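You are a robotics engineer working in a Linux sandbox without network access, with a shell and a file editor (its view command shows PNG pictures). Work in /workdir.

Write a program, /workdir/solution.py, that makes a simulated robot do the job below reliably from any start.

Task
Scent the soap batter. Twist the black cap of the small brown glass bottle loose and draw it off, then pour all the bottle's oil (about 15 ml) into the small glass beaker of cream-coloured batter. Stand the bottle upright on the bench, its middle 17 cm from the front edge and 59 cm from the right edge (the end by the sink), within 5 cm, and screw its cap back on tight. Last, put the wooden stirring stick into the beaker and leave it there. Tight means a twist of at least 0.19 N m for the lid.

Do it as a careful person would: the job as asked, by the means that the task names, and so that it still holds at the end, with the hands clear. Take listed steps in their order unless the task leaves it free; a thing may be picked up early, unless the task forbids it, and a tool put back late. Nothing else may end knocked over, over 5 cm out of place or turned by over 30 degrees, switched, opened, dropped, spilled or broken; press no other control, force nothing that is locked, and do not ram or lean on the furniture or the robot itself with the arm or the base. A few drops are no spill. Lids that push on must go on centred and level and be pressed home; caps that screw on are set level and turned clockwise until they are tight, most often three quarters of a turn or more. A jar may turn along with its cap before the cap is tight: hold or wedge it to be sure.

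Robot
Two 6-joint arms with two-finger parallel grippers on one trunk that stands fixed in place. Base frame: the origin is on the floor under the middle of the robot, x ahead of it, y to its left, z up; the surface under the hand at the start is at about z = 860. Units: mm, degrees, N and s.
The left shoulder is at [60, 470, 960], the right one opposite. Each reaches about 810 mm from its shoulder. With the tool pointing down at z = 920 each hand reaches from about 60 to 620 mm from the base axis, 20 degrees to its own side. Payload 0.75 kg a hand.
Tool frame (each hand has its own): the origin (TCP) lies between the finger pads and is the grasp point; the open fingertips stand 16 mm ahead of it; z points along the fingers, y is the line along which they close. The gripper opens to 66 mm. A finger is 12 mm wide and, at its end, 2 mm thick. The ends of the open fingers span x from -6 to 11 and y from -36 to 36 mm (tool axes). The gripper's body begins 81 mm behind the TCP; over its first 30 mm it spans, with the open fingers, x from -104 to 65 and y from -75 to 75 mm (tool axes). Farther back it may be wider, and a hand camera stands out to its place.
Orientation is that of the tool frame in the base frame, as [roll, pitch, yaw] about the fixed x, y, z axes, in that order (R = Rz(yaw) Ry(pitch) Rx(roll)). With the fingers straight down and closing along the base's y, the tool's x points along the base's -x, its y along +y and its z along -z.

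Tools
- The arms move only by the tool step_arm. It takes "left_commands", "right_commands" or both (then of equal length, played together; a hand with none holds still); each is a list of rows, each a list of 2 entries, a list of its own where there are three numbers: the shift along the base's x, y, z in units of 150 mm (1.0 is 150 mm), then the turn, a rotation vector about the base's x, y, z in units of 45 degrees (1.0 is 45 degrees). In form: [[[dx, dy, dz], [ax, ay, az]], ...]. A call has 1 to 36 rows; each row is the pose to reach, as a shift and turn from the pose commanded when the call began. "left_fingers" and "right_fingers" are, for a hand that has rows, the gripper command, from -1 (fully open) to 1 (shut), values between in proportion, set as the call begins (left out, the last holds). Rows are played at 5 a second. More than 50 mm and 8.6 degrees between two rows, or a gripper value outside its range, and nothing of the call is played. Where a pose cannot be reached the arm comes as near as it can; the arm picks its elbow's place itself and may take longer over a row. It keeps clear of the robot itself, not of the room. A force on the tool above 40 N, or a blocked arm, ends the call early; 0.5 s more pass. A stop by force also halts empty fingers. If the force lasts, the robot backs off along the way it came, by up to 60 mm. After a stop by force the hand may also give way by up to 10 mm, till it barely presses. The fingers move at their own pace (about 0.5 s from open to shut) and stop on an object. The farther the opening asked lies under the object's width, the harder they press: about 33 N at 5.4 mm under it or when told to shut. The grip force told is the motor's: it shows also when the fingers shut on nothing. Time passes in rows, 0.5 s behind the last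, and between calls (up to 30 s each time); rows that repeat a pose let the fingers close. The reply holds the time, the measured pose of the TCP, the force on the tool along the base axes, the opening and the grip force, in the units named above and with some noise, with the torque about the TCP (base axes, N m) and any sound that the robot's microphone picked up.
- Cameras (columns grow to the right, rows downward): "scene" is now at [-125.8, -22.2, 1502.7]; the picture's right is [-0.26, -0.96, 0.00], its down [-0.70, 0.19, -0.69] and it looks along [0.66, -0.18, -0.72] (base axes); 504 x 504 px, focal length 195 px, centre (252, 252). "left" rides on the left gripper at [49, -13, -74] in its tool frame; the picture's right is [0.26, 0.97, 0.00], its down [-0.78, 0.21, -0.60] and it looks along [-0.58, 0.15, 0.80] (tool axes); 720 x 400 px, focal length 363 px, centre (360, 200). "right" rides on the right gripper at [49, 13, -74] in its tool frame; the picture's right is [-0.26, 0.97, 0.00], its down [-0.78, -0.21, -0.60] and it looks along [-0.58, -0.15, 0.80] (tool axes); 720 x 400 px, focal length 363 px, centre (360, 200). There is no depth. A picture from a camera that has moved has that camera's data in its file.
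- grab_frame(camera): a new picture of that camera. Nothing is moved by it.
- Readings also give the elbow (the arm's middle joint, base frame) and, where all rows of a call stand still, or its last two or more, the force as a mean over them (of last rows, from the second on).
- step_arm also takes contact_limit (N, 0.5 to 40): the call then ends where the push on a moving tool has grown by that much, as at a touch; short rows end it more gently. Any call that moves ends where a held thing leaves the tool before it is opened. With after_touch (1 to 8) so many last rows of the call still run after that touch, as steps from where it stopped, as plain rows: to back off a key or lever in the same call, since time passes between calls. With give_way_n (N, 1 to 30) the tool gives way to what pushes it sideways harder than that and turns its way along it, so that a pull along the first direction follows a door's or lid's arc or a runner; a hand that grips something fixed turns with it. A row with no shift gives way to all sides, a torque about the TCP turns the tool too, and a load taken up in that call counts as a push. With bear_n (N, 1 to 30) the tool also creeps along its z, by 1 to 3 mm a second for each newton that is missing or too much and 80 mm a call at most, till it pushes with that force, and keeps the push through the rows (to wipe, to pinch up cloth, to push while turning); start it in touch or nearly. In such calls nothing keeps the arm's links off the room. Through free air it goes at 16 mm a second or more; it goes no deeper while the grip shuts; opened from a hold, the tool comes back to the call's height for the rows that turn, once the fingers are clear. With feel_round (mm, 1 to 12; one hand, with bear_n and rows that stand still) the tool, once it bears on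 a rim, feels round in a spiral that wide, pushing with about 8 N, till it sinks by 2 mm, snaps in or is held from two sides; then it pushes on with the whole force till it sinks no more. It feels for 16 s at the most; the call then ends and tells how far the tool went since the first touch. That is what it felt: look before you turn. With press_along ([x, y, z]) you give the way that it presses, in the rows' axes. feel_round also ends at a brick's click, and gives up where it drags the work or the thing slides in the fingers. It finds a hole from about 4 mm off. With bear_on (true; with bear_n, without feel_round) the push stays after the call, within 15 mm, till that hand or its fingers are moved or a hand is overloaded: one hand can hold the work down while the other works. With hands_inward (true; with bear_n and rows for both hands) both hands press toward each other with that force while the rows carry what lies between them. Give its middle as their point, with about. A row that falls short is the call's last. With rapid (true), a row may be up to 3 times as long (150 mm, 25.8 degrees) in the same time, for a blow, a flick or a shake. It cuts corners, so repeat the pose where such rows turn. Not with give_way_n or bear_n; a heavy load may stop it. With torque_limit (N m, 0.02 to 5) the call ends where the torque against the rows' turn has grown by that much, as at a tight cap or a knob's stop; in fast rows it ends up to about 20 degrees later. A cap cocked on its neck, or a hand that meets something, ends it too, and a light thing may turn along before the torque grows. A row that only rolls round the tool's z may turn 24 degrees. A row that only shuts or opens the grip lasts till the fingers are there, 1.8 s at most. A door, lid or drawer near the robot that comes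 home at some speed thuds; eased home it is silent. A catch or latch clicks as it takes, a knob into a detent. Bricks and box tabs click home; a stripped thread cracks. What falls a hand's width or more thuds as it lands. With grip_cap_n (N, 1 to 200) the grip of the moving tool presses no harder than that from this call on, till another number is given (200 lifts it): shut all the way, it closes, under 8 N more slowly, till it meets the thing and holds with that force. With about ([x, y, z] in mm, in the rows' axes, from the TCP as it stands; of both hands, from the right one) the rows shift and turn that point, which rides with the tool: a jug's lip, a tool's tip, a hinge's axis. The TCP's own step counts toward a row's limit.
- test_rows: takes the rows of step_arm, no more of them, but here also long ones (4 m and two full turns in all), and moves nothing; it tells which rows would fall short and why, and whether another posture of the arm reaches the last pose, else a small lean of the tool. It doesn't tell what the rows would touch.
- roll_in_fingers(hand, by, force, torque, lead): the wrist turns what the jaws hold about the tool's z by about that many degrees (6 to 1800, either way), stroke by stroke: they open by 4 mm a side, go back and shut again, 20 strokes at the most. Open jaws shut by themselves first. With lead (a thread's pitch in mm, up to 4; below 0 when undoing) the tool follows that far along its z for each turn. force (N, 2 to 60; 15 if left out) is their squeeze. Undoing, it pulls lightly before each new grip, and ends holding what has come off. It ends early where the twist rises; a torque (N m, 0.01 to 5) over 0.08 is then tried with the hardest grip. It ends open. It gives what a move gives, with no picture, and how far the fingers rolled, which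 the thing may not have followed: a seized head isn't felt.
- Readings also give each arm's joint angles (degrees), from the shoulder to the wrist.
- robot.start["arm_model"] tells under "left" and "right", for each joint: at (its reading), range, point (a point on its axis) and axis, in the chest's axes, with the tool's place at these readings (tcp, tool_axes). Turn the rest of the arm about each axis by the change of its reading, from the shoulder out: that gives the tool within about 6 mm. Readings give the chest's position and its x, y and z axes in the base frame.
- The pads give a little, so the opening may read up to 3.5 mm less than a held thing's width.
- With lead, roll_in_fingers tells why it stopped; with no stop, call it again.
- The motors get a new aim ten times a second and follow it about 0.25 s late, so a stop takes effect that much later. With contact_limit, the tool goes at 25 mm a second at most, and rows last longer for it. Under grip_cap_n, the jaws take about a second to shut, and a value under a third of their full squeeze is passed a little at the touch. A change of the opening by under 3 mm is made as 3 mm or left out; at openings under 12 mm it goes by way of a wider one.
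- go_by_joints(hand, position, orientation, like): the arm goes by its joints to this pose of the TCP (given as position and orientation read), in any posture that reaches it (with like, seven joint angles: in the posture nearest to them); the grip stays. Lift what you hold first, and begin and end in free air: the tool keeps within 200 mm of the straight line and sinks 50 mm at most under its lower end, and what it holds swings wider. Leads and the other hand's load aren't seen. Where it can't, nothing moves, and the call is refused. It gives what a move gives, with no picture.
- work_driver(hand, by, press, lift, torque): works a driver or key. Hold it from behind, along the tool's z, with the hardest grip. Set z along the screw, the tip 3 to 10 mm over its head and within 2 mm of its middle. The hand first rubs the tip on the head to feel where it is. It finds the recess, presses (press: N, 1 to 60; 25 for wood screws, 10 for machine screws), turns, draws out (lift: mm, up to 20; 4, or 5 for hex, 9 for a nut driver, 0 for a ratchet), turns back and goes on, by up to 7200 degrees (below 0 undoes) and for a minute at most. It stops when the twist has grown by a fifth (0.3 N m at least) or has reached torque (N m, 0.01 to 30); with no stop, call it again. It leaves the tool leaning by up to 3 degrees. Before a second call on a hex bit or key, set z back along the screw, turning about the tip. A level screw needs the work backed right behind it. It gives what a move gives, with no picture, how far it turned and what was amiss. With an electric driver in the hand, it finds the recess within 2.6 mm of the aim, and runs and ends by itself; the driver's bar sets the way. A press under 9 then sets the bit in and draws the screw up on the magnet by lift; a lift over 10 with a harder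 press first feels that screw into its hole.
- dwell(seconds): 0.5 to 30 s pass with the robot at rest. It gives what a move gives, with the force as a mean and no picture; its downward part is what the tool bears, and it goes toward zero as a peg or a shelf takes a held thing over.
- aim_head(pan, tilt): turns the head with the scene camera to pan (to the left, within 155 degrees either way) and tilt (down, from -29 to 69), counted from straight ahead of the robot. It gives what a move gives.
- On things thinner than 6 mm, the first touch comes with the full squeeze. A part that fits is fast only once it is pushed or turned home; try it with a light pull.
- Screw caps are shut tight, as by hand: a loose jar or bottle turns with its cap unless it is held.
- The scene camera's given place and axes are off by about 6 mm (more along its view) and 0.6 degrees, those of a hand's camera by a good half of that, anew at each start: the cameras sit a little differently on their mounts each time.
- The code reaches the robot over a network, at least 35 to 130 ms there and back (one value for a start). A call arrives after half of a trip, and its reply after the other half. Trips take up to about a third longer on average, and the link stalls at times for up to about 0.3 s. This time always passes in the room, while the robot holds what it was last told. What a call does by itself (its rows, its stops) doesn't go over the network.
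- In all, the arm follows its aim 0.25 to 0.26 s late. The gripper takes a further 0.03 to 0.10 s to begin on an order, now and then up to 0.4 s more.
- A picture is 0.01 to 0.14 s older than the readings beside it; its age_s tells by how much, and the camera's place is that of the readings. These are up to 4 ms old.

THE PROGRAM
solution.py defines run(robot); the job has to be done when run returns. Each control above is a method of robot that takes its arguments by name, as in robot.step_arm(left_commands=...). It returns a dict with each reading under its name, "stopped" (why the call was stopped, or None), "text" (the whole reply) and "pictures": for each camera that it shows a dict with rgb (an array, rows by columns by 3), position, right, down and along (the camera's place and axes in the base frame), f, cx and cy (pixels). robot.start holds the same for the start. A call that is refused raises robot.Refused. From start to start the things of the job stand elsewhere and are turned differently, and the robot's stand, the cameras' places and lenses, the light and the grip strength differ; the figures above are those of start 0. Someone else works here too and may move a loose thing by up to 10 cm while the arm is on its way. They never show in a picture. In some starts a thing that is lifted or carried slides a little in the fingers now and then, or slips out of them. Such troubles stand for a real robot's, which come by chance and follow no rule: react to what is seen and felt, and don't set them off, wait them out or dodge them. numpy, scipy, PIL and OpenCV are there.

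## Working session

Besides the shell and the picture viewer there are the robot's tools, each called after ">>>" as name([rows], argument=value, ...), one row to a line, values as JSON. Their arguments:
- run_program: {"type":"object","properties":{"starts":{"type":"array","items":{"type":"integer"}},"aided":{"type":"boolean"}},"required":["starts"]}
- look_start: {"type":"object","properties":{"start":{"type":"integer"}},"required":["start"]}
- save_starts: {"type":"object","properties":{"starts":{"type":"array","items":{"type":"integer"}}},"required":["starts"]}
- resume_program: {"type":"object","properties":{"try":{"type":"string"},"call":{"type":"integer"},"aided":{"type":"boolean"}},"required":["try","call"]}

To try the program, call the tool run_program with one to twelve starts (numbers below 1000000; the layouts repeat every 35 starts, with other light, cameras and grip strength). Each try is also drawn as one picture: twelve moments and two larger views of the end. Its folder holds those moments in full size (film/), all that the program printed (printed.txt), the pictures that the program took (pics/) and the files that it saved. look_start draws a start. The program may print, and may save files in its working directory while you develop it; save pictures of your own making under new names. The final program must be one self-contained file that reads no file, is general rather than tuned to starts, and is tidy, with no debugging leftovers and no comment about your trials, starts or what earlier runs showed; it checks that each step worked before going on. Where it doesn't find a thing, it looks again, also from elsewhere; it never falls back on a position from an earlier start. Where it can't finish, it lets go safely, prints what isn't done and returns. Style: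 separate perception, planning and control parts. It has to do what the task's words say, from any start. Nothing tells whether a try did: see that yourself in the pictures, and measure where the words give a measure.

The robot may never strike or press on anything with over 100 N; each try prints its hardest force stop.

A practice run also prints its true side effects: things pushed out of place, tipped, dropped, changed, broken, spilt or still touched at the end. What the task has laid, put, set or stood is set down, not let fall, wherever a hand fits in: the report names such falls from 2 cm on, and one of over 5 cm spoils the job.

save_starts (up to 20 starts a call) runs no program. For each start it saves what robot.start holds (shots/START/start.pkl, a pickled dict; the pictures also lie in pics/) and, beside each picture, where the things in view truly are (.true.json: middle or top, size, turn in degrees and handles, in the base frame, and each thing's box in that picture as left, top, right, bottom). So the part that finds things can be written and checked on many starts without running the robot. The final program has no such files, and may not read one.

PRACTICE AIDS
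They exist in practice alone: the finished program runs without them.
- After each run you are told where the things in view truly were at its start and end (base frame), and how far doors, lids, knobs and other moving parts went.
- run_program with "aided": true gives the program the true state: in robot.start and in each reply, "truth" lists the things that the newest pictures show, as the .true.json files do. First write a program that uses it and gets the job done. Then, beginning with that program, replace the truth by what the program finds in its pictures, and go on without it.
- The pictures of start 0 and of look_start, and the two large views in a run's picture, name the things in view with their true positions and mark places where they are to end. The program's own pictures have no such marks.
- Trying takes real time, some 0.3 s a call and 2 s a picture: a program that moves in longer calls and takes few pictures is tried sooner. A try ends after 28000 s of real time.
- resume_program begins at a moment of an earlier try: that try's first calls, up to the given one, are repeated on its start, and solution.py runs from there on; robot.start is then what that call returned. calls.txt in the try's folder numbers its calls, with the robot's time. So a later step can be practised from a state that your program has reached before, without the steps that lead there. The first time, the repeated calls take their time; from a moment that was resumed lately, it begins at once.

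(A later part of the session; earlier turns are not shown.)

```bash
cd /workdir && cat src/s0_head.py src/s3_detect.py src/s4_plan.py
```

```text
"""Scent the soap batter: uncap the oil bottle, empty it into the beaker, stand it at its place,
cap it tight and put the stirring stick into the beaker.

Parts: geometry, perception, planning, control, and the job that joins them.
Units are mm, degrees, N and s; places are in the robot's base frame.
"""
from itertools import product
from typing import NamedTuple

import cv2
import numpy as np
from scipy.ndimage import map_coordinates, maximum_filter1d, uniform_filter1d
from scipy.optimize import least_squares
from scipy.spatial.transform import Rotation
from scipy.stats import qmc

BENCH_Z = 860.0
UP = np.array([0.0, 0.0, 1.0])

BOTTLE_HEIGHT, BOTTLE_RADIUS = 80.0, 16.0
CAP_HEIGHT = 18.0
CAP_TOP_TIGHT, CAP_TOP_LOOSE = 83.0, 87.0       # over the bottle's foot
THREAD_PITCH = 4.0
BEAKER_HEIGHT, BEAKER_RADIUS, BEAKER_FLOOR = 95.0, 35.0, 4.0
STICK_LENGTH = 190.0
POT_HEIGHT, POT_FLOOR = 90.0, 4.0

PLACE_FROM_FRONT, PLACE_FROM_RIGHT, PLACE_TOLERANCE = 170.0, 590.0, 50.0
TIGHT_TWIST = 0.19      # N m


class Trouble(Exception):
    """A step did not work out."""


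# ======================================================================== perception: things

class Looks(NamedTuple):
    """How a round thing shows in a picture: marks on its edges, or on its thin dark lines.

    marks: for each its bearing from the camera's side, its radius, its height over the foot, and the
    way (outward, upward) from dark to light. shade: what counts as light. contrast: that of a clear
    mark. least: the match from which the thing counts as seen.
    """
    marks: np.ndarray
    height: float
    shade: np.ndarray
    contrast: float
    least: float
    line_width: float = 0.0


def arc(radius, height, way, first=-180, last=180, step=15):
    return [[bearing, radius, height, *way] for bearing in np.arange(first + step / 2, last, step)]


def flanks(radius, heights):
    return [[bearing, radius, height, 1, 0] for bearing in (-90, 90) for height in heights]


OUT, IN = (1, 0), (-1, 0)


def cap_looks(top, further_marks=()):
    far_top, near_bottom = arc(10.8, top - 0.5, OUT, 90, 270), arc(11.3, top - 17.8, OUT, -75, 75)
    sides = flanks(11.3, top - np.array([4, 9, 14]))
    return Looks(np.array([*far_top, *near_bottom, *sides, *further_marks]), top, BRIGHTNESS, 0.5, 0.42)


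def stick_looks(half_width):
    marks = flanks(half_width, np.arange(100, STICK_LENGTH, 8)) + arc(4, STICK_LENGTH, (0.7, 0.7), 120, 240, 20)
    return Looks(np.array(marks), STICK_LENGTH, -WARMTH, 0.25, 0.5)


SHOULDER_MARKS = arc(15.8, 45, OUT, -80, 80, 20) + arc(14.2, 44, IN, -80, 80, 20)
MOUTH_MARKS = arc(7.0, 80, IN) + arc(8.8, 79, OUT, 90, 270, 30)
CAP = cap_looks(CAP_HEIGHT)
SHUT_BOTTLE, LOOSELY_CAPPED_BOTTLE = cap_looks(CAP_TOP_TIGHT, SHOULDER_MARKS), cap_looks(CAP_TOP_LOOSE, SHOULDER_MARKS)
OPEN_BOTTLE = Looks(np.array(MOUTH_MARKS + SHOULDER_MARKS), BOTTLE_HEIGHT, BRIGHTNESS, 0.4, 0.3)
BEAKER = Looks(np.array(arc(BEAKER_RADIUS, BEAKER_HEIGHT, OUT, step=10)), BEAKER_HEIGHT, RED, 0.1, 0.27, 2.6)
STICKS = [stick_looks(half_width) for half_width in (8.2, 6.2, 4.2)]


class Matcher:
    """Tells how well a picture shows a round thing at trial places, for trials up to slack mm off."""

    def __init__(self, view, looks, near, slack):
        self.camera, self.looks = view.camera, looks
        pixel = norm(near + looks.marks[:, 2].mean() * UP - view.camera.pose.p) / view.camera.focal
        dark = 0.3 + 0.9 * pixel
        light = dark + 2 * slack + looks.line_width / 2
        self.gaps = (0, light, -light) if looks.line_width else (-dark, light)
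        size = 2 * int(round(slack / pixel)) + 1
        widening = cv2.getStructuringElement(cv2.MORPH_ELLIPSE, (size, size))
        self.image = cv2.erode(blur(view.shade(looks.shade), 0.7), widening)

    def points(self, origins, axes):
        """The pixels of the dark and of the light points, for each trial."""
        bearing, radius, height, outward, upward = self.looks.marks.T
        to_camera = self.camera.pose.p - origins
        across = np.cross(axes, to_camera)
        tangent = np.arcsin(np.minimum(radius / norm(across)[:, None], 0.7))
        bearing = np.radians(bearing) - tangent * np.sin(np.radians(bearing))
        turn = self.camera.pose.R
        side, front, axes = (unit(v) @ turn for v in (across, np.cross(across, axes), axes))
        radial = np.cos(bearing)[..., None] * front[:, None] + np.sin(bearing)[..., None] * side[:, None]
        feet = -(to_camera @ turn)[:, None]
        for gap in self.gaps:
            local = feet + (radius + gap * outward)[:, None] * radial + (height + gap * upward)[:, None] * axes[:, None]
            yield local[..., :2] / np.maximum(local[..., 2:], 1) * self.camera.focal + self.camera.centre

    def contrasts(self, origins, axes):
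        dark, *light = (sample(self.image, pixels, np.nan) for pixels in self.points(origins, axes))
        return np.maximum(np.nan_to_num(np.tanh((np.min(light, axis=0) - dark) / self.looks.contrast)), -0.3)

    def __call__(self, origins, axes):
        return self.contrasts(origins, axes).mean(1)


def locate(views, looks, guess, freedoms, stiffness=0.0):
    """The pose at which the pictures show a thing best, and how well the two clearest do (up to 1).

    freedoms: rows of (shift, change of the axis), each as far as the thing may be from the guess.
    stiffness: how much of the match it costs to use a freedom in full.
    """
    random, freedoms = np.random.default_rng(0), np.array(freedoms, float)
    spans = np.maximum(norm(freedoms[:, :3]), norm(freedoms[:, :3] + looks.height * freedoms[:, 3:]))

    def places(trials):
        return guess.p + trials @ freedoms[:, :3], unit(guess.R[:, 2] + trials @ freedoms[:, 3:])

    def merit(matchers, trials):
        matches = np.maximum([matcher(*places(trials)) for matcher in matchers], 0)
        return norm(matches.T) - stiffness * norm(trials) ** 2

    slack = float(np.clip(spans.max() / 8, 1, 2.5))
    stages = [[Matcher(view, looks, guess.p, share * slack) for view in views] for share in (1, 0.4, 0)]
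    count = int(np.clip(np.prod(1 + spans / slack) * 2, 300, 30000))
    trials = 2 * qmc.Halton(len(spans), scramble=False).random(count) - 1
    scores, found = merit(stages[0], trials), []
    for _ in range(6):
        mean, spread = trials[scores.argmax()], np.diag(np.minimum(1.5 * slack / spans, 0.5) ** 2)
        scores[norm((trials - mean) * spans) < 4 * slack] = -9
        for stage in np.repeat(np.arange(3), (3, 3, 5)):
            near = np.clip(random.multivariate_normal(mean, spread, 150), -1, 1)
            elite = near[merit(stages[stage], near).argsort()[-15:]]
            mean, spread = elite.mean(0), 1.5 * np.cov(elite.T) + np.diag((0.1 * slack / spans) ** 2)
        found.append(mean)
    origins, axes = places(np.array(found)[[merit(stages[2], np.array(found)).argmax()]])
    pose = Pose(origins[0], rotation(turn_between(guess.R[:, 2], axes[0])) @ guess.R)
    clearest = np.maximum(sorted(matcher(origins, axes)[0] for matcher in stages[2])[-2:], 0)
    return pose, np.sqrt(np.mean(clearest ** 2))


def find_standing(views, guises, guess, reach, lean=0.0):
    """The pose of a thing on the bench, and which of its looks it has; None if it is not seen.

    It may be up to reach mm from the guess, and lean up to so many degrees more.
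    """
    flat, middle = np.eye(3)[:2], 0.7 * guises[0].height
    freedoms = [[*(reach * way), 0, 0, 0] for way in flat]
    freedoms += [np.radians(lean) * np.r_[-middle * way, way] for way in flat if lean]
    found = [(*locate(views, looks, guess, freedoms), looks) for looks in guises]
    pose, match, looks = max(found, key=lambda entry: entry[1])
    return (pose, looks) if match > looks.least else None


def find_anywhere(views, looks):
    """The likeliest pose of a thing that stands somewhere on the bench in front of the robot."""
    return locate(views, looks, upright([470, 0, BENCH_Z]), [[270, 0, 0, 0, 0, 0], [0, 400, 0, 0, 0, 0]])[0]


def stands_in(stick, beaker):
    """Whether the stick passes through the beaker's opening."""
    axis = stick.R[:, 2]
    at_rim = stick.p + axis * (BENCH_Z + BEAKER_HEIGHT - stick.p[2]) / axis[2]
    return norm((at_rim - beaker)[:2]) < BEAKER_RADIUS + 8


def find_in_hand(view, looks, last, slide=10.0, swing=12.0):
    """A held thing's pose in the tool frame: the last one, unless the picture shows that it has
    slid between the pads (by some mm) or swung there (by some degrees)."""
    guess = view.tool.then(last)
    x, y, z = view.tool.R.T
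    lean = np.radians(swing) * np.cross(y, guess.R[:, 2])
    pivot = (view.tool.out([4, 0, 8]) - guess.p) @ guess.R[:, 2]
    freedoms = np.array([[*shift, 0, 0, 0] for shift in (slide * x, 1.5 * y, slide * z)] + [[*(-pivot * lean), *lean]])
    _, unmoved = locate([view], looks, guess, freedoms * np.array([[0.07], [0.5], [0.07], [0.07]]))
    pose, match = locate([view], looks, guess, freedoms, 0.1)
    return view.tool.inverse().then(pose) if match > max(unmoved + 0.1, looks.least) else last


def learn_bottle(view, foot):
    """The looks of the open bottle from this close: the clearest level edges on its shoulder and neck."""
    heights = np.arange(38, 80, 0.4)
    radii = np.interp(heights, [45, 52, 58, 61], [15.7, 13.5, 10, 9])
    marks = np.array([[bearing, radius, height, 0.7 * way, -way]
                      for bearing, way in product(range(-75, 76, 15), (-1, 1))
                      for radius, height in zip(radii, heights)])
    looks = Looks(marks, BOTTLE_HEIGHT, BRIGHTNESS, 0.5, 0.42)
    contrasts = Matcher(view, looks, foot, 0).contrasts(foot[None], UP[None])[0]
    return looks._replace(marks=marks[(contrasts > 0.5) & (contrasts == maximum_filter1d(contrasts, 9))])


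def disc(radius):
    """Level points that cover a disc."""
    points = box(*2 * [np.linspace(-radius, radius, 11)], [0])
    return points[norm(points) <= radius]


def is_bare(views, spot):
    """Whether some picture shows nothing but bench top round a spot."""
    points = (spot + disc(45))[None]
    return any(sample(view.bare.astype(np.uint8), view.camera.project(points), 0).mean() > 0.9 for view in views)


def batter_tints(view, beaker):
    """How yellow the beaker's content shows, at points round where its surface is."""
    return sample(view.shade(WARMTH), view.camera.project([beaker + 60 * UP + disc(22)]), 0)[0]


def oil_has_come(before, after, beaker):
    return np.mean(batter_tints(after, beaker) > batter_tints(before, beaker) + 0.3) > 0.25


def stick_has_come(before, after, beaker):
    """Whether something now hides a part of the oil's surface."""
    return np.mean(batter_tints(after, beaker) < batter_tints(before, beaker) - 0.4) > 0.07


def find_edge(views, headings, distances, along):
    """A straight edge of the bench top: the heading that leads onto the bench, and the edge's distance
    from the base that way. None if too little of it is seen."""
    inward, sideways = (np.array([level(heading + turn) for heading in headings])[:, None, None] for turn in (0, 90))
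    line = distances[:, None, None] * inward + along[:, None] * sideways + BENCH_Z * UP
    seen = np.zeros(line.shape[:3])
    for view in views:
        image = blur(view.shade(BRIGHTNESS + WARMTH), 1)
        on, off = (sample(image, view.camera.project(line + step * inward), np.nan) for step in (4, -4))
        seen += np.nan_to_num(np.tanh((on - off) / 0.4))
    lengths = np.tanh(seen).sum(2) * (along[1] - along[0])
    i, j = np.unravel_index(lengths.argmax(), lengths.shape)
    return (headings[i], distances[j]) if lengths[i, j] > 150 else None


def find_place(views):
    """The bottle's place, measured from the bench's front and right edges."""
    front = find_edge(views, np.arange(-10, 10.5, 1), np.arange(100, 400, 3), np.arange(-450, 450, 12))
    if front is None:
        return None
    heading, distance = front
    right = find_edge(views, [heading + 90], np.arange(-750, -300, 3), -distance - np.arange(10, 450, 6)[::-1])
    if right is None:
        return None
    return rotation(heading * UP) @ [distance + PLACE_FROM_FRONT, right[1] + PLACE_FROM_RIGHT, BENCH_Z]


# ======================================================================== planning

PARKED = {"left": Pose(np.array([290.0, 350, 1130]), attitude(60, 90)),
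          "right": Pose(np.array([350.0, -260, 1090]), attitude(15, 45))}
FREE_HEIGHT = BENCH_Z + BEAKER_HEIGHT + 22      # above all that stands on the bench's front half

# The right hand holds the bottle from behind and above, low enough to leave the cap free.
HOLD_PITCH, HOLD_HEIGHT, HOLD_POINT = 37.0, 33.0, np.array([4.0, 0.0, 9.0])
# The left hand holds the cap from above. It turns between these headings, counted from the right
# hand's, without meeting the right hand's camera.
CAP_POINT, STROKE_ENDS = np.array([1.0, 0.0, 1.5]), (-10.0, 50.0)
STICK_POINT, STICK_HOLD_HEIGHT = np.array([4.0, 0.0, 5.0]), 165.0

# Views for the survey: heading, pitch and roll of the hand, the place on the bench, its distance.
SURVEY_VIEWS = {
    "left": [(180, 90, 0, (360, 110), 310), (120, 100, 0, (350, 100), 290), (70, 80, 0, (350, 100), 280),
             (10, 78, 0, (350, 130), 280), (35, 90, 0, (350, 130), 270)],
    "right": [(180, 90, 0, (380, -130), 330), (125, 85, 0, (300, -400), 330), (110, 85, 0, (350, -90), 300),
              (40, 60, 0, (350, 20), 290), (20, 40, 25, (350, 90), 300), (42, 34, -20, (380, 70), 310),
              (15, 35, 0, (500, -20), 340)]}
# Where on the bench the search for the stick goes on, one place after another.
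STICK_SEARCH = [(700, -250), (650, -50), (520, -380), (480, -150)]


def lowest(pose):
    return pose.out(HAND)[:, 2].min()


def viewing(model, axes, target, distance, rise=0.3):
    """The tool pose from which the camera sees a target above the middle of its picture."""
    return placed(axes, model.nominal_mount.out(unit(np.array([0, -rise, 1])) * distance), target)


def survey_poses(side, model, shift):
    return [viewing(model, attitude(heading, pitch) @ rotation(roll * UP), at_height(place, BENCH_Z) + shift, distance)
            for heading, pitch, roll, place, distance in SURVEY_VIEWS[side]]


def lookouts(model, target, pitch=35, distance=300):
    """Poses that show a target from one side after another."""
    straight = heading_of(target - model.kinematics.shoulder)
    poses = [viewing(model, attitude(straight + turn, pitch), target, distance) for turn in (-45, -12, 25, -28, 8)]
    return [pose for pose in poses if comfort(model, [pose]) > 0]


def comfort(model, poses):
    """1 if the arm takes all poses with ease; 0 or less if it is stretched or twisted at one."""
    worst = 1.0
    for pose in poses:
        q = model.joints(pose)
        if q is None:
            return -9.0
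        worst = min(worst, (q[2] - 30) / 22, (160 - q[2]) / 20, (q[4] - 11) / 14, (122 - q[4]) / 8,
                    (66 - q[1]) / 10, (168 - abs(q[3])) / 20, (168 - abs(q[5])) / 15)
    return worst


def room(poses, beaker):
    """1 if the hand stays well off the beaker at all poses; 0 or less if it all but touches."""
    points = np.concatenate([pose.out(HAND) for pose in poses])
    beside = norm(points[:, :2] - beaker[:2]) - BEAKER_RADIUS - 5
    above = points[:, 2] - BENCH_Z - BEAKER_HEIGHT
    return min((np.maximum(beside, above).min() - 8) / 22, 1.0)


def apart(pose, others):
    """1 if a hand at a pose stays well off the other hand at all of its poses; 0 or less if it comes near."""
    points = np.concatenate([other.out(HAND) for other in others])
    return min((norm(pose.out(HAND)[:, None] - points).min() - 50) / 30, 1.0)


def levelled(axes, load, foot):
    """The tool pose, with nearly these axes, that has a held thing upright with its foot at a point."""
    return placed(rotation(turn_between(axes @ load.R[:, 2], UP)) @ axes, load.p, foot)


def best(options):
    """Of (margin, cost, plan) options, the plan with the best margin less cost; None if none has a margin."""
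    options = [option for option in options if option[0] > 0]
    return max(options, key=lambda option: option[0] - option[1])[2] if options else None


def hold_pose(foot, heading):
    return placed(attitude(heading, HOLD_PITCH), HOLD_POINT, foot + HOLD_HEIGHT * UP)


def over_hold(hold, share=1.0):
    """A pose on the right hand's way down to the bottle."""
    return hold.shifted(share * (110 * UP - 45 * level(heading_of(hold.R[:, 2]))))


def cap_pose(top, heading):
    return placed(attitude(heading, 90), CAP_POINT, top)


def hold_options(models, foot, beaker):
    """Ways for the right hand to hold a standing bottle while the left hand works its cap."""
    for heading in range(-10, 80, 5):
        way = [over_hold(hold_pose(foot, heading), share) for share in (0, 0.2, 0.4, 0.6, 1)]
        caps = [cap_pose(foot + height * UP, heading + end) for end in STROKE_ENDS for height in (80, 160)]
        margin = min(comfort(models["right"], way), comfort(models["left"], caps), room(way, beaker))
        yield margin, abs(heading - 30) / 200, heading


def plan_hold(models, foot, beaker):
    """The right hand's heading for a standing bottle; None if the hand cannot get at it."""
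    return best(hold_options(models, foot, beaker))


def around(middle, radii, headings=range(0, 360, 45)):
    return [middle + radius * level(heading) for radius in radii for heading in (headings if radius else [0])]


def spiral(middle, reach):
    """Points some 1.8 mm apart that cover a disc, from its middle outward."""
    return [middle + np.sqrt(k) * level(137.5 * k) for k in range(int(reach ** 2) + 1)]


def plan_stand(models, place, beaker):
    """The spot and heading for standing the bottle that suit both hands, as near the place as can be."""
    return best((margin, cost + (norm(spot - place) / 42) ** 2, (spot, heading))
                for spot in around(place, (0, 12, 24, 34))
                for margin, cost, heading in hold_options(models, spot, beaker))


def plan_from_above(model, top, beaker, other_hand):
    """The left hand's heading for taking or leaving something by the cap, and that heading's margin."""
    options = []
    for heading in range(-20, 100, 20):
        way = [cap_pose(top + height * UP, heading) for height in (0, 120)]
        margin = min(comfort(model, way), room(way, beaker), *(apart(pose, [other_hand]) for pose in way))
        options.append((margin, abs(heading - 20) / 300, (heading, margin)))
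    return best(options)


def plan_cap_spot(model, spots, place, beaker, other_hand):
    """A spot and heading for putting the cap aside, out of the way of the bottle's place."""
    plans = [(spot, plan_from_above(model, spot + CAP_HEIGHT * UP, beaker, other_hand)) for spot in spots]
    return best((min(plan[1], (norm(spot - place) - 130) / 40), norm(spot - place) / 1000, (spot, plan[0]))
                for spot, plan in plans if plan)


def pour_poses(heading, bottle, beaker, short):
    """Poses, 3 degrees of roll apart, that turn the held bottle over with its mouth above the beaker.

    short: how far the mouth stays short of the beaker's middle, to spare the arm's reach.
    """
    mouth = bottle.out(BOTTLE_HEIGHT * UP)
    ring = BOTTLE_RADIUS * np.array([level(angle) for angle in range(0, 360, 45)])
    outside = np.concatenate([hand_points(2 * BOTTLE_RADIUS), bottle.out(ring), bottle.out(ring + 50 * UP)])
    poses, lacks = [], []
    for roll in np.linspace(0, 180, 61):
        axes = attitude(heading, np.interp(roll, [0, 60], [HOLD_PITCH, 5])) @ rotation([0, 0, roll])
        throw = (axes @ bottle.R[:, 2]) * [5, 5, 0]
        back = (short + np.interp(roll, [0, 54], [55, 0])) * level(heading)
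        height = BEAKER_HEIGHT + np.interp(roll, [0, 45, 85, 180], [115, 85, 42, 38])
        poses.append(placed(axes, mouth, at_height(beaker, BENCH_Z + height) - throw - back))
        points = poses[-1].out(outside)
        near = norm(points[:, :2] - beaker[:2]) < BEAKER_RADIUS + 15
        lacks.append(max(BENCH_Z + BEAKER_HEIGHT + 14 - points[near, 2].min(initial=np.inf), 0))
    lifts = uniform_filter1d(maximum_filter1d(np.array(lacks, float), 5), 5)
    return [pose.shifted(lift * UP) for pose, lift in zip(poses, lifts)]


def plan_pour(model, bottle, beaker):
    options = [(abs(heading - 15) / 150 + short / 40, pour_poses(heading, bottle, beaker, short))
               for heading in range(-15, 44, 4) for short in (0, 6, 12)]
    return best((comfort(model, poses[::4]), cost, poses) for cost, poses in options)


def plan_watch(model, beaker, other_hand):
    """A pose from which the left camera sees the beaker while the right hand takes its poses."""
    target = at_height(beaker, BENCH_Z + 80)
    options = [(abs(heading + 90) / 100 + distance / 400, viewing(model, attitude(heading, 30), target, distance))
               for heading in range(-110, -50, 5) for distance in (330, 380)]
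    return best((min(comfort(model, [pose]), apart(pose, other_hand)), cost, pose) for cost, pose in options)


def before_stick(grasp):
    return grasp.shifted(25 * UP - 70 * level(heading_of(grasp.R[:, 2])))


def plan_stick_grasp(model, stick):
    """A grasp of the stick's upper end, and the pose to which the stick is drawn out of its pot."""
    options, lean = [], turn_between(UP, stick.R[:, 2])
    for heading, pitch in product(range(-20, 45, 5), range(-25, 65, 5)):
        grasp = placed(rotation(lean) @ attitude(heading, pitch), STICK_POINT, stick.out(STICK_HOLD_HEIGHT * UP))
        for righting in (0 * lean, -lean):
            out = grasp.shifted((POT_HEIGHT + 30) * stick.R[:, 2]).turned(righting, stick.out(POT_HEIGHT / 2 * UP))
            margin = min(comfort(model, [before_stick(grasp), grasp, out]), (lowest(grasp) - BENCH_Z - 60) / 20)
            options.append((margin, abs(heading) / 60 + abs(pitch - 20) / 150, (grasp, out)))
    return best(options)


def plan_stick_drop(model, stick, beaker, bottle):
    """Poses with the held stick over the beaker, and on its floor, leaning almost to its rim."""
    options = []
    for heading, side in product(range(-20, 55, 5), (-90, -135, 180, -45)):
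        towards = level(heading + side)
        axes = attitude(heading, 20)
        axes = rotation(turn_between(axes @ stick.R[:, 2], UP + 0.28 * towards)) @ axes
        down = placed(axes, stick.p, at_height(beaker, BENCH_Z + BEAKER_FLOOR + 3) - 5 * towards)
        poses = [down.shifted((BEAKER_HEIGHT + 25) * UP), down]
        margin = min(comfort(model, poses), (lowest(down) - BENCH_Z - 42) / 20, room([down], bottle))
        options.append((margin, abs(heading - 10) / 150 + abs(side + 90) / 900, poses))
    return best(options)
```

```bash
cd /workdir && cat dev/inject.py dev/inject_plan.txt dev/u1.py; ls runs/033_start2012 runs/033_start2012/pics | head -100; cat runs/033_start2012/printed.txt | tail -30
```

```text
# ---- injected faults (development only)
import os
START=int(os.getcwd().split('start')[-1]); FIRED=set()
PLAN=eval(open('/workdir/dev/inject_plan.txt').read()).get(START,{})
def once(k):
    if k in PLAN and k not in FIRED: FIRED.add(k); print('INJECT',k,D.calls); LOG('INJECT',k); return True
def after(name,fn):
    f=getattr(Job,name)
    def g(self,*a,**k): r=f(self,*a,**k); fn(self,*a); return r
    setattr(Job,name,g)
def drop(arm):
    w=arm.opening; arm.grip(w+14); arm.link.call('dwell',seconds=1); arm.grip(0); raise Stopped('held thing left the tool')
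def a1(j):
    if once('carry_bottle'):
        old=j.bottle.pose; j.right.park(); j.take_by_cap(j.bottle); j.leave_by_cap(old.p+PLAN['carry_bottle'],20); j.bottle.pose=old
    if once('beaker'): j.beaker.pose=j.beaker.pose.shifted(PLAN['beaker'])
after('look_round',a1)
def a2(j):
    if once('cap'): j.cap.pose=j.cap.pose.shifted(PLAN['cap'])
after('stand_bottle',a2)
def a3(j):
    if once('beaker2'): j.beaker.pose=j.beaker.pose.shifted(PLAN['beaker2'])
after('shut_bottle',a3)
_line=Arm.line
def line(self,pose,*a,**k):
    j=D.job; load=j.loads.get(self) if hasattr(j,'loads') else None
    key=load and f'drop_{load.thing.name}_{D.step}'
    if key in PLAN and key not in FIRED:
        h0=self.pose.out(load.pose.p)[2]-BENCH_Z; h1=pose.out(load.pose.p)[2]-BENCH_Z; h=PLAN[key]
        if h=='move' and norm((pose.p-self.pose.p)[:2])>60: once(key); _line(self,self.pose.towards(pose,.8)); drop(self)
        elif h!='move' and min(h0,h1)<h<max(h0,h1): once(key); _line(self,self.pose.towards(pose,(h-h0)/(h1-h0))); drop(self)
    return _line(self,pose,*a,**k)
Arm.line=line
if 'no_pour' in PLAN: plan_pour=lambda *a:None
if 'no_drop' in PLAN: plan_stick_drop=lambda *a:None
def a4(j):
    if once('carry_after'):
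        old=j.bottle.pose; j.take_by_cap(j.bottle); j.leave_by_cap(old.p+PLAN['carry_after'],20); j.bottle.pose=old
after('shut_bottle',a4)
_sct=Job.screw_cap_tight
def sct(self,first,last):
    if once('cocked'):
        self.left.lean(-UP,0.7); self.pinch(self.left,self.bottle,CAP_GRIP); self.left.roll(45,.5); self.screwed=45; return
    _sct(self,first,last)
Job.screw_cap_tight=sct
{2003:{'no_pour':1},
 2012:{'carry_bottle':[50,85,0],'cocked':1,'drop_stick_take_stick':100},
 2004:{'carry_after':[-50,55,0],'drop_stick_take_stick':80},
 2005:{'no_drop':1}}
from lib import *
d=sys.argv[1]; ks=eval(sys.argv[2]); sc=float(sys.argv[3]); cols=int(sys.argv[4])
ims=[]
for k in ks:
    v=load(f'/workdir/runs/{d}/v{k:03d}_*'); ims.append(crop(v,(360,200),(360,200),sc,text=os.path.basename(v.name)[:-4]))
sheet(ims,cols)
runs/033_start2012:
calls.txt
film
film.png
log.txt
pics
printed.txt
solution.py
v001_l_look_round.pkl
v002_r_look_round.pkl
v003_l_look_round.pkl
v004_l_look_round.pkl
v005_l_look_round.pkl
v006_l_look_round.pkl
v007_l_look_round.pkl
v008_r_look_round.pkl
v009_r_look_round.pkl
v010_r_look_round.pkl
v011_r_look_round.pkl
v012_r_look_round.pkl
v013_r_look_round.pkl
v014_r_look_round.pkl
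v015_r_look_round.pkl
v016_r_look_round.pkl
v017_l_.pkl
v018_l_.pkl
v019_l_.pkl
v020_l_.pkl
v021_l_.pkl
v022_r_hold_bottle.pkl
v023_r_hold_bottle.pkl
v024_r_hold_bottle.pkl
v025_r_hold_bottle.pkl
v026_r_hold_bottle.pkl
v027_r_hold_bottle.pkl
v028_r_hold_bottle.pkl
v029_r_hold_bottle.pkl
v030_r_hold_bottle.pkl
v031_r_hold_bottle.pkl
v032_r_hold_bottle.pkl
v033_r_hold_bottle.pkl
v034_r_hold_bottle.pkl
v035_r_hold_bottle.pkl
v036_r_hold_bottle.pkl
v037_r_hold_bottle.pkl
v038_r_hold_bottle.pkl
v039_r_hold_bottle.pkl
v040_r_hold_bottle.pkl
v041_r_hold_bottle.pkl
v042_r_hold_bottle.pkl

runs/033_start2012/pics:
000_left.json
000_left.png
000_right.json
000_right.png
000_scene.json
000_scene.png
008_left.json
008_left.png
010_left.json
010_left.png
013_left.json
013_left.png
015_left.json
015_left.png
018_left.json
018_left.png
023_right.json
023_right.png
026_right.json
026_right.png
028_right.json
028_right.png
032_right.json
032_right.png
035_right.json
035_right.png
037_right.json
037_right.png
040_right.json
040_right.png
043_right.json
043_right.png
045_right.json
045_right.png
049_left.json
049_left.png
052_left.json
052_left.png
054_left.json
054_left.png
067_left.json
067_left.png
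076_left.json
076_left.png
083_right.json
083_right.png
090_right.json
090_right.png
INJECT carry_bottle 35
in hold_bottle 65: in open_bottle 65: Trouble: the bottle is not where it was.
in hold_bottle 82: in open_bottle 82: Trouble: the bottle is not to be seen.
in hold_bottle 100: in open_bottle 100: Trouble: the bottle is not to be seen.
in hold_bottle 118: in open_bottle 118: Trouble: the bottle is not to be seen.
in hold_bottle 136: in open_bottle 136: Trouble: the bottle is not to be seen.
Not done: take the cap off; pour the oil into the beaker; stand the bottle at its place; screw the cap on tight; put the stick into the beaker; leave the bottle at its place.
cpu 64 calls 141
```

```bash
cd /workdir/dev && python3 u1.py 033_start2012 "[21,22,23,24,25,26,27,28]" 0.7 3; tail -60 ../runs/033_start2012/log.txt | cut -c1-220
```

```text
    v035_r_hold_bottle ties 276 oil[430.6 274.9 900. ]y-60.0t0 lid[430.6 274.9 934. ]y-60.0t0
      loc SHUT_ 3 r140 f2 m0.27 [427.9 274.  860. ] [0. 0.] err[-2.7 -0.9  0. ]
      loc LOOSE 3 r140 f2 m0.27 [429.3 274.2 860. ] [0. 0.] err[-1.3 -0.8  4. ]
      loc OPEN_ 3 r140 f2 m0.23 [428.3 275.5 860. ] [0. 0.] err[-2.3  0.6  0. ]
113 306.7 follow r [ 300.1   76.4 1066.3] -34 F [7.3, 21.4, 4.8] Tz -0.16 w 66.0
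114 309.8 follow r [ 273.5   96.6 1058.9] 36 F [1.2, -3.8, -4.1] Tz 0.25 w 66.0
    v036_r_hold_bottle ties 392 oil[430.6 274.9 900. ]y-60.0t0 lid[430.6 274.9 934. ]y-60.0t0
      loc SHUT_ 4 r140 f2 m0.29 [428. 274. 860.] [0. 0.] err[-2.6 -0.9  0. ]
      loc LOOSE 4 r140 f2 m0.27 [429.1 274.1 860. ] [0. 0.] err[-1.4 -0.8  4. ]
      loc OPEN_ 4 r140 f2 m0.23 [428.3 275.4 860. ] [0. 0.] err[-2.3  0.5  0. ]
116 320.0 follow r [ 322.1   62.4 1064.5] 150 F [7.4, 14.7, 1.8] Tz 0.04 w 66.0
117 323.0 follow r [ 348.4   50.8 1063.3] 72 F [0.5, 1.5, -1.0] Tz 0.01 w 66.0
    v037_r_hold_bottle ties 310 oil[430.6 274.9 900. ]y-60.0t0 lid[430.6 274.9 934. ]y-60.0t0
      loc SHUT_ 5 r140 f2 m0.29 [428. 274. 860.] [0. 0.] err[-2.6 -0.9  0. ]
      loc LOOSE 5 r140 f2 m0.27 [429.3 274.2 860. ] [0. 0.] err[-1.3 -0.7  4. ]
      loc OPEN_ 5 r140 f2 m0.23 [428.3 275.4 860. ] [0. 0.] err[-2.3  0.5  0. ]
!! hold_bottle the bottle is not to be seen
!! open_bottle the bottle is not to be seen
== regroup 118
119 326.9 grip l [ 289.6  350.4 1130.7] 60 F [1.2, -0.8, -0.2] Tz 0.04 w 66.0
120 328.3 follow l [ 290.4  350.5 1129.3] 60 F [4.3, -2.1, 4.4] Tz 0.01 w 66.0
121 329.4 grip r [ 348.8   50.3 1064.8] 72 F [1.2, 1.8, 0.3] Tz 0.02 w 66.0
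122 337.2 follow r [ 351.2 -196.4 1084.5] -46 F [7.0, 9.5, 2.6] Tz 0.06 w 66.0
123 340.0 follow r [ 348.8 -260.8 1090.5] 15 F [-3.2, -4.8, -7.1] Tz 0.17 w 66.0
== open_bottle 123
== hold_bottle 123
124 344.3 follow r [ 250.4  130.6 1062.8] 18 F [1.9, 6.1, 1.7] Tz 0.09 w 66.0
    v038_r_hold_bottle ties 390 oil[430.6 274.9 900. ]y-60.0t0 lid[430.6 274.9 934. ]y-60.0t0
126 348.1 follow r [ 303.6   71.  1063.4] 52 F [0.8, -1.8, -2.4] Tz 0.08 w 66.0
    v039_r_hold_bottle ties 348 oil[430.6 274.9 900. ]y-60.0t0 lid[430.6 274.9 934. ]y-60.0t0
      loc SHUT_ 2 r140 f2 m0.24 [431.1 276.9 860. ] [0. 0.] err[0.6 2.  0. ]
      loc LOOSE 2 r140 f2 m0.27 [428.8 274.2 860. ] [0. 0.] err[-1.8 -0.7  4. ]
      loc OPEN_ 2 r140 f2 m0.23 [428.5 275.7 860. ] [0. 0.] err[-2.1  0.8  0. ]
128 358.0 follow r [ 374.5   48.2 1068.1] 159 F [-1.4, -1.1, 2.7] Tz 0.09 w 66.0
129 360.9 follow r [ 390.1   47.8 1057.9] 89 F [-5.8, -5.5, -5.1] Tz 0.06 w 66.0
    v040_r_hold_bottle ties 287 oil[430.6 274.9 900. ]y-60.0t0 lid[430.6 274.9 934. ]y-60.0t0
      loc SHUT_ 3 r140 f2 m0.24 [431.2 276.9 860. ] [0. 0.] err[0.6 1.9 0. ]
      loc LOOSE 3 r140 f2 m0.27 [428.8 274.2 860. ] [0. 0.] err[-1.8 -0.7  4. ]
      loc OPEN_ 3 r140 f2 m0.23 [428.4 275.7 860. ] [0. 0.] err[-2.2  0.8  0. ]
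131 371.0 follow r [ 299.1   76.2 1065.3] -34 F [6.6, 22.4, 5.1] Tz -0.21 w 66.0
132 374.2 follow r [ 272.    94.9 1059.1] 36 F [-0.4, -6.0, -6.1] Tz 0.24 w 66.0
    v041_r_hold_bottle ties 394 oil[430.6 274.9 900. ]y-60.0t0 lid[430.6 274.9 934. ]y-60.0t0
      loc SHUT_ 4 r140 f2 m0.29 [428.  273.8 860. ] [0. 0.] err[-2.6 -1.1  0. ]
      loc LOOSE 4 r140 f2 m0.27 [429.  274.2 860. ] [0. 0.] err[-1.6 -0.7  4. ]
      loc OPEN_ 4 r140 f2 m0.23 [428.5 275.7 860. ] [0. 0.] err[-2.1  0.8  0. ]
134 384.8 follow r [ 321.8   61.8 1065.1] 150 F [7.5, 15.6, 1.9] Tz 0.09 w 66.0
135 387.7 follow r [ 350.5   50.4 1061.8] 72 F [0.5, -1.5, -1.7] Tz -0.09 w 66.0
    v042_r_hold_bottle ties 280 oil[430.6 274.9 900. ]y-60.0t0 lid[430.6 274.9 934. ]y-60.0t0
      loc SHUT_ 5 r140 f2 m0.29 [428.1 274.  860. ] [0. 0.] err[-2.5 -0.9  0. ]
      loc LOOSE 5 r140 f2 m0.29 [241.1  63.7 860. ] [0. 0.] err[-189.5 -211.2    4. ]
      loc OPEN_ 5 r140 f2 m0.23 [428.5 275.7 860. ] [0. 0.] err[-2.   0.8  0. ]
!! hold_bottle the bottle is not to be seen
!! open_bottle the bottle is not to be seen
== let_go 136
== regroup 136
137 392.2 grip l [ 289.9  350.6 1131.2] 60 F [1.2, -0.4, 0.4] Tz -0.02 w 66.0
138 393.6 follow l [ 290.8  350.3 1129.6] 60 F [1.4, 0.5, -1.4] Tz -0.04 w 66.0
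139 394.8 grip r [ 350.4   50.4 1063.9] 72 F [-2.0, -2.6, -2.9] Tz -0.13 w 66.0
140 402.6 follow r [ 351.5 -198.  1085.9] -46 F [8.3, 10.4, 2.5] Tz 0.09 w 66.0
141 405.3 follow r [ 349.  -261.8 1091.2] 15 F [-1.4, -4.7, -5.3] Tz 0.19 w 66.0
```

View /workdir/v/a.png

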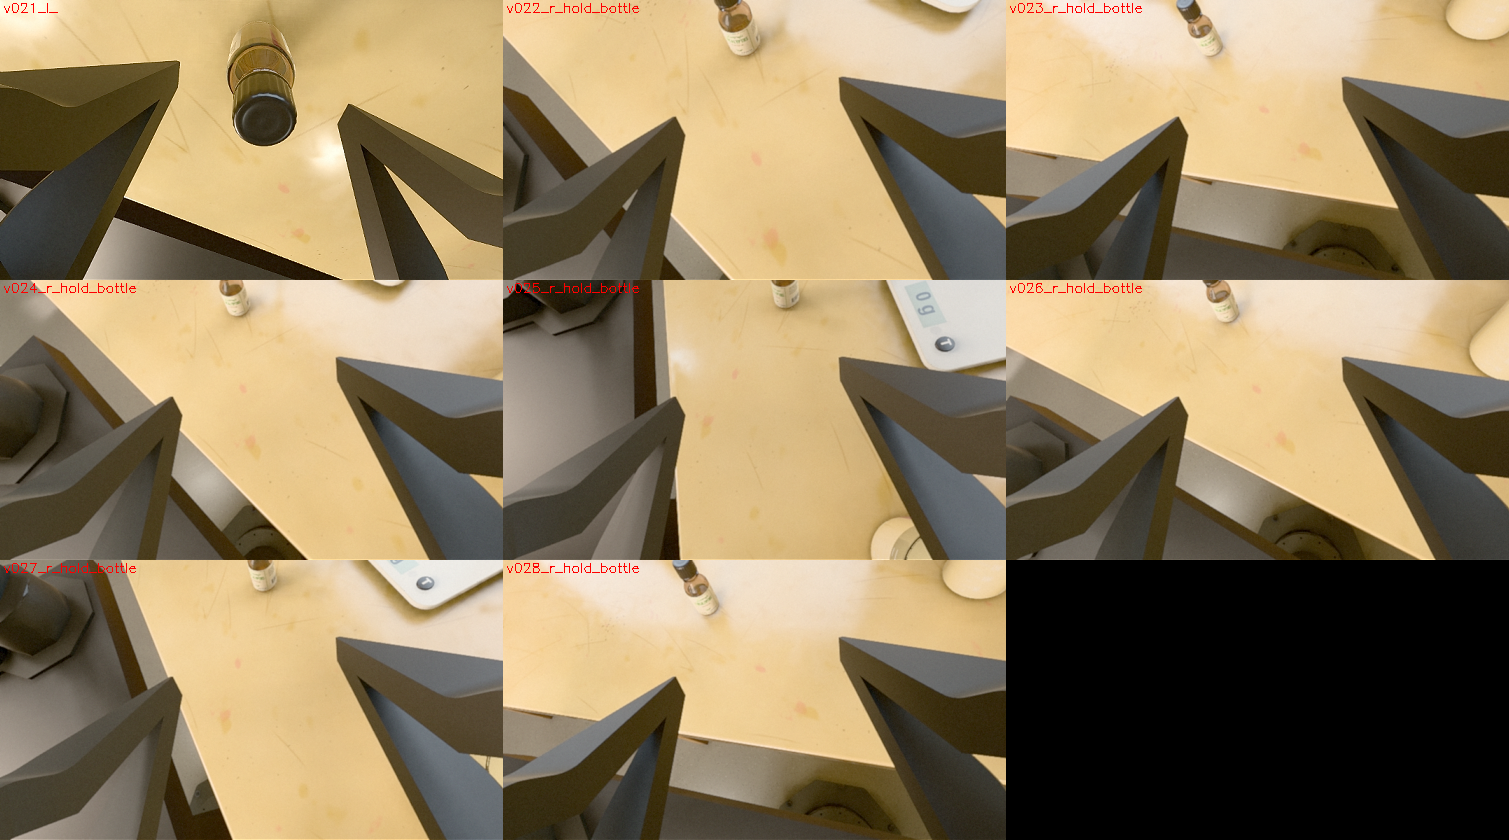

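```bash
cd /workdir && cat dev/lib.py; sed -n 1,152p src/s1_geom.py; sed -n 1,110p src/s2_calib.py
```

```text
import glob,sys,os,json
exec(''.join(open(f).read() for f in sorted(glob.glob('/workdir/src/s[0-4]*.py'))))
import pickle,time
np.set_printoptions(precision=1,suppress=True,linewidth=190)
def load(f):
    f=sorted(glob.glob(f))[0]; D=pickle.load(open(f,'rb'))
    v=View(D['side'],dict(rgb=D['rgb'],position=[0,0,0],right=[1,0,0],down=[0,1,0],along=[0,0,1],f=363,cx=360,cy=200),D['joints'])
    v.camera=Camera(Pose(*D['cam'][:2]),*D['cam'][2:]); v.tool=Pose(*D['tool']); v.D=D; v.name=f
    v.G=Pose(*D['G']) if D['G'] else None
    v.at=lambda n:v.G.out(D['truth'][n]['centre'])
    return v
def crop(v,centre,half,scale,pts=(),gamma=.7,text=''):
    c=np.round(centre).astype(int); hx,hy=(half,half) if np.isscalar(half) else half
    M=np.array([[scale,0,-(c[0]-hx)*scale],[0,scale,-(c[1]-hy)*scale]],float)
    im=cv2.warpAffine((255*(v.rgb[...,::-1]/255)**gamma).astype(np.uint8),M,(int(2*hx*scale),int(2*hy*scale)),flags=cv2.INTER_CUBIC)
    for P,col in zip(pts,[(0,0,255),(0,255,0),(255,0,0),(255,0,255),(0,255,255)]*9):
        for p in np.reshape(P,(-1,2)): cv2.circle(im,tuple(int(a) for a in np.clip((M@[*p,1])*4,-9999,9999)),4,col,-1,cv2.LINE_AA,2)
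    cv2.putText(im,text,(3,12),0,.45,(0,0,255),1); return im
def sheet(ims,cols,out='/workdir/v/a.png'):
    h=max(i.shape[0] for i in ims); w=max(i.shape[1] for i in ims); M=np.zeros((-(-len(ims)//cols)*h,cols*w,3),np.uint8)
    for k,i in enumerate(ims): M[k//cols*h:k//cols*h+i.shape[0],k%cols*w:k%cols*w+i.shape[1]]=i
    cv2.imwrite(out,M)
# ======================================================================== geometry

def rotation(vector):
    return cv2.Rodrigues(np.radians(np.asarray(vector, float)))[0]


def rotation_vector(matrix):
    return Rotation.from_matrix(matrix).as_rotvec(degrees=True)


def norm(vectors):
    return np.linalg.norm(vectors, axis=-1)


def unit(vectors):
    return vectors / np.maximum(norm(vectors), 1e-9)[..., None]


def level(heading):
    """The level unit vector at a heading."""
    return np.array([np.cos(np.radians(heading)), np.sin(np.radians(heading)), 0.0])


def heading_of(vector):
    return np.degrees(np.arctan2(vector[1], vector[0]))


def angle_between(a, b):
    return np.degrees(np.arccos(np.clip(unit(a) @ unit(b), -1, 1)))


def turn_between(a, b):
    """The shortest rotation vector that takes direction a to direction b."""
    return unit(np.cross(a, b)) * angle_between(a, b)


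def at_height(point, z):
    return np.array([point[0], point[1], z], float)


class Pose(NamedTuple):
    p: np.ndarray
    R: np.ndarray

    def out(self, points):
        """Points of this frame, told in the outer frame."""
        return np.asarray(points, float) @ self.R.T + self.p

    def into(self, points):
        """Points of the outer frame, told in this frame."""
        return (np.asarray(points, float) - self.p) @ self.R

    def then(self, inner):
        return Pose(self.out(inner.p), self.R @ inner.R)

    def inverse(self):
        return Pose(-self.p @ self.R, self.R.T)

    def shifted(self, shift):
        return Pose(self.p + shift, self.R)

    def turned(self, vector, about):
        turn = rotation(vector)
        return Pose(about + turn @ (self.p - about), turn @ self.R)

    def step_to(self, other):
        """Shift and rotation vector that lead to the other pose."""
        return other.p - self.p, rotation_vector(other.R @ self.R.T)

    def towards(self, other, share):
        shift, turn = self.step_to(other)
        return Pose(self.p + share * shift, rotation(share * turn) @ self.R)


def upright(point):
    return Pose(np.asarray(point, float), np.eye(3))


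def box(xs, ys, zs):
    return np.array([[x, y, z] for x in xs for y in ys for z in zs], float)


def hand_points(opening):
    """Points on the outside of a hand, in its tool frame: fingers, rail, camera, bracket, wrist."""
    sides = np.array([-1, 1])
    return np.concatenate([
        box([-2, 10], sides * (opening / 2 + 3), [16]), box([-10, 24], sides * (opening / 2 + 17), [-35]),
        box([-14, 26], sides * (opening / 2 + 27), [-60]), box([-18, 18], np.linspace(-75, 75, 5), [-81, -110]),
        box([57], [-23, 23], [-67]), box([65], [-23, 23], [-81]), box([-60, -102], [-30, 0, 30], [-95]),
        box([-111], [-30, 0, 30], [-117]), box([-35, 35], [-35, 35], [-150, -200])])


FULL_OPENING = 66.0
HAND = hand_points(FULL_OPENING)


def attitude(heading, pitch):
    """Tool axes: fingers at a heading and pitched down, closing level, hand camera on top."""
    z = np.cos(np.radians(pitch)) * level(heading) - np.sin(np.radians(pitch)) * UP
    y = level(heading - 90)
    return np.column_stack([np.cross(y, z), y, z])


def placed(axes, tool_point, target):
    """The tool pose with these axes that has a point of the tool at the target."""
    return Pose(np.asarray(target, float) - axes @ np.asarray(tool_point, float), axes)


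class Kinematics:
    """The six moving joints of one arm: waist, shoulder, elbow, forearm roll, wrist, tool roll."""

    UPPER, FORE, HAND = np.hypot(300, 60), 300.0, 200.0
    CRANK = np.degrees(np.arctan2(60, 300))
    FLANGE = np.array([[0, 0, 1], [0, 1, 0], [-1, 0, 0]], float)

    def __init__(self, side):
        self.sign = 1 if side == "right" else -1
        self.shoulder = np.array([60.0, -470.0 * self.sign, 960.0])

    def chain(self, q):
        """Elbow, wrist and tool pose."""
        waist = rotation([0, 0, self.sign * q[0]])
        elbow = self.shoulder + waist @ rotation([0, q[1] + self.CRANK, 0])[:, 2] * self.UPPER
        fore = waist @ rotation([0, q[1] + q[2] - 90, 0])
        wrist = elbow + fore[:, 0] * self.FORE
        hand = (fore @ rotation([self.sign * q[3], 0, 0]) @ rotation([0, q[4], 0])
                @ rotation([self.sign * q[5], 0, 0]))
        return elbow, wrist, Pose(wrist + hand[:, 0] * self.HAND, hand @ self.FLANGE)

    def forward(self, q):
        return self.chain(q)[2]

    def inverse(self, pose):
        """Joint angles with the elbow up and the wrist bent forward; None beyond reach."""
        span = pose.p - pose.R[:, 2] * self.HAND - self.shoulder
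        length = norm(span)
        if not 100 < length < self.UPPER + self.FORE:
            return None

        def corner(near, far):
            return np.degrees(np.arccos((near ** 2 + length ** 2 - far ** 2) / (2 * near * length)))

        heading, rise = heading_of(span), np.degrees(np.arcsin(span[2] / length))
        shoulder = 90 - rise - corner(self.UPPER, self.FORE) - self.CRANK
        dip = corner(self.FORE, self.UPPER) - rise
        m = (rotation([0, 0, heading]) @ rotation([0, dip, 0])).T @ pose.R @ self.FLANGE.T
        first, bend, last = np.degrees([np.arctan2(m[1, 0], -m[2, 0]), np.arccos(np.clip(m[0, 0], -1, 1)),
                                        np.arctan2(m[0, 1], m[0, 2])])
        return np.array([self.sign * heading, shoulder, dip + 90 - shoulder,
                         self.sign * first, bend, self.sign * last])


# ======================================================================== perception: cameras

class Camera(NamedTuple):
    pose: Pose
    focal: float
    centre: np.ndarray

    @staticmethod
    def of(picture):
        axes = np.column_stack([picture["right"], picture["down"], picture["along"]])
        pose = Pose(np.array(picture["position"], float), Rotation.from_matrix(axes).as_matrix())
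        return Camera(pose, picture["f"], np.array([picture["cx"], picture["cy"]]) - 0.5)

    def at(self, pose):
        return self._replace(pose=pose)

    def project(self, points):
        local = self.pose.into(points)
        return local[..., :2] / np.maximum(local[..., 2:], 1) * self.focal + self.centre

    def rays(self, pixels):
        flat = (np.asarray(pixels, float) - self.centre) / self.focal
        return np.concatenate([flat, np.ones_like(flat[..., :1])], -1) @ self.pose.R.T

    def on_level(self, pixels, z):
        rays = self.rays(pixels)
        return self.pose.p + rays * (z - self.pose.p[2]) / np.minimum(rays[..., 2:], -1e-3)


def sample(image, pixels, outside):
    """Interpolated values of an image at an array of pixels."""
    flat = pixels.reshape(-1, *pixels.shape[-2:]).astype(np.float32)
    return cv2.remap(image, flat, None, cv2.INTER_LINEAR, borderValue=outside).reshape(pixels.shape[:-1])


def blur(image, sigma):
    return cv2.GaussianBlur(image, (0, 0), sigma)


def shrink(mask, margin):
    return cv2.erode(mask.astype(np.uint8), np.ones((2 * margin + 1,) * 2), borderValue=0) > 0


BRIGHTNESS, RED, WARMTH = np.array([1, 1, 1]) / 3, np.array([1.0, 0.0, 0.0]), np.array([1.0, 0.0, -1.0])


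class View:
    """A hand camera's picture with the joint readings beside it."""

    def __init__(self, side, picture, joints):
        self.side, self.joints = side, joints
        self.rgb = np.asarray(picture["rgb"], np.uint8)
        self.camera = Camera.of(picture)
        self.tool = None
        self.ties = 0
        smooth = cv2.medianBlur(cv2.medianBlur(self.shade(BRIGHTNESS), 5), 5)
        bright = smooth > np.percentile(smooth, 75) - 0.6
        warm = blur(self.shade(WARMTH), 2) > 0.12
        even = cv2.morphologyEx(smooth, cv2.MORPH_GRADIENT, np.ones((3, 3))) < 0.07
        self.bare = shrink(bright & warm & even, 4)

    def shade(self, weights):
        """A weighted sum of the logarithms of red, green and blue: its differences do not depend on exposure."""
        return cv2.transform(cv2.LUT(self.rgb, np.log(np.arange(4, 260, dtype=np.float32))), np.array([weights]))


class BenchTexture:
    """The scratches and stains of the bench top, seen from above at 1 mm a cell."""

    ORIGIN, SHAPE, PATCH = np.array([150.0, -560.0]), (620, 1060), 12

    def __init__(self, view):
        self.camera = camera = view.camera
        lens = np.array([[camera.focal, 0, camera.centre[0]], [0, camera.focal, camera.centre[1]], [0, 0, 1]])
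        plane = np.column_stack([[0, 1, 0], [1, 0, 0], at_height(self.ORIGIN, BENCH_Z) - camera.pose.p])
        homography = lens @ camera.pose.R.T @ plane

        def from_above(image):
            flags = cv2.INTER_LINEAR | cv2.WARP_INVERSE_MAP
            return cv2.warpPerspective(image, homography, self.SHAPE[::-1], flags=flags)

        rows, columns = np.ogrid[:self.SHAPE[0], :self.SHAPE[1]]
        ahead = homography[2, 0] * columns + homography[2, 1] * rows + homography[2, 2] > 40
        self.mask = ahead & (from_above(view.bare.astype(np.float32)) > 0.99)
        weight = self.mask.astype(np.float32)
        flat = from_above(blur(view.shade([0, 0.5, 0.5]), 0.7)) * weight
        fine, coarse = (blur(flat, s) / (blur(weight, s) + 1e-6) for s in (0.8, 4))
        self.detail = np.clip(128.5 + 2100 * (fine - coarse) * weight, 0, 255).astype(np.uint8)

    def pixels(self, cells):
        return self.camera.project(np.c_[cells + self.ORIGIN, np.full(len(cells), BENCH_Z)])

    def match(self, other, reach):
        """Pixels of the two pictures that show the same marks, no more than reach mm apart."""
        half = self.PATCH
        common = shrink(self.mask, half - 2) & shrink(other.mask, half - 3)
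        marks = cv2.goodFeaturesToTrack(self.detail, 150, 0.01, 9, mask=common.astype(np.uint8), blockSize=13)
        if marks is None:
            return None
        ours = np.pad(self.detail, half, constant_values=128).astype(np.float32) - 128
        theirs = np.pad(other.detail, half + reach, constant_values=128).astype(np.float32) - 128
        here, there = [], []
        for j, i in marks[:, 0].astype(int):
            size = 2 * half + 1
            score = cv2.matchTemplate(theirs[i:i + size + 2 * reach, j:j + size + 2 * reach],
                                      ours[i:i + size, j:j + size], cv2.TM_CCOEFF_NORMED)
            a, b = np.unravel_index(score.argmax(), score.shape)
            if score[a, b] > 0.55 and 0 < a < 2 * reach and 0 < b < 2 * reach:
                peak = [a + parabola_peak(score[a - 1:a + 2, b]), b + parabola_peak(score[a, b - 1:b + 2])]
                here.append([i, j])
```

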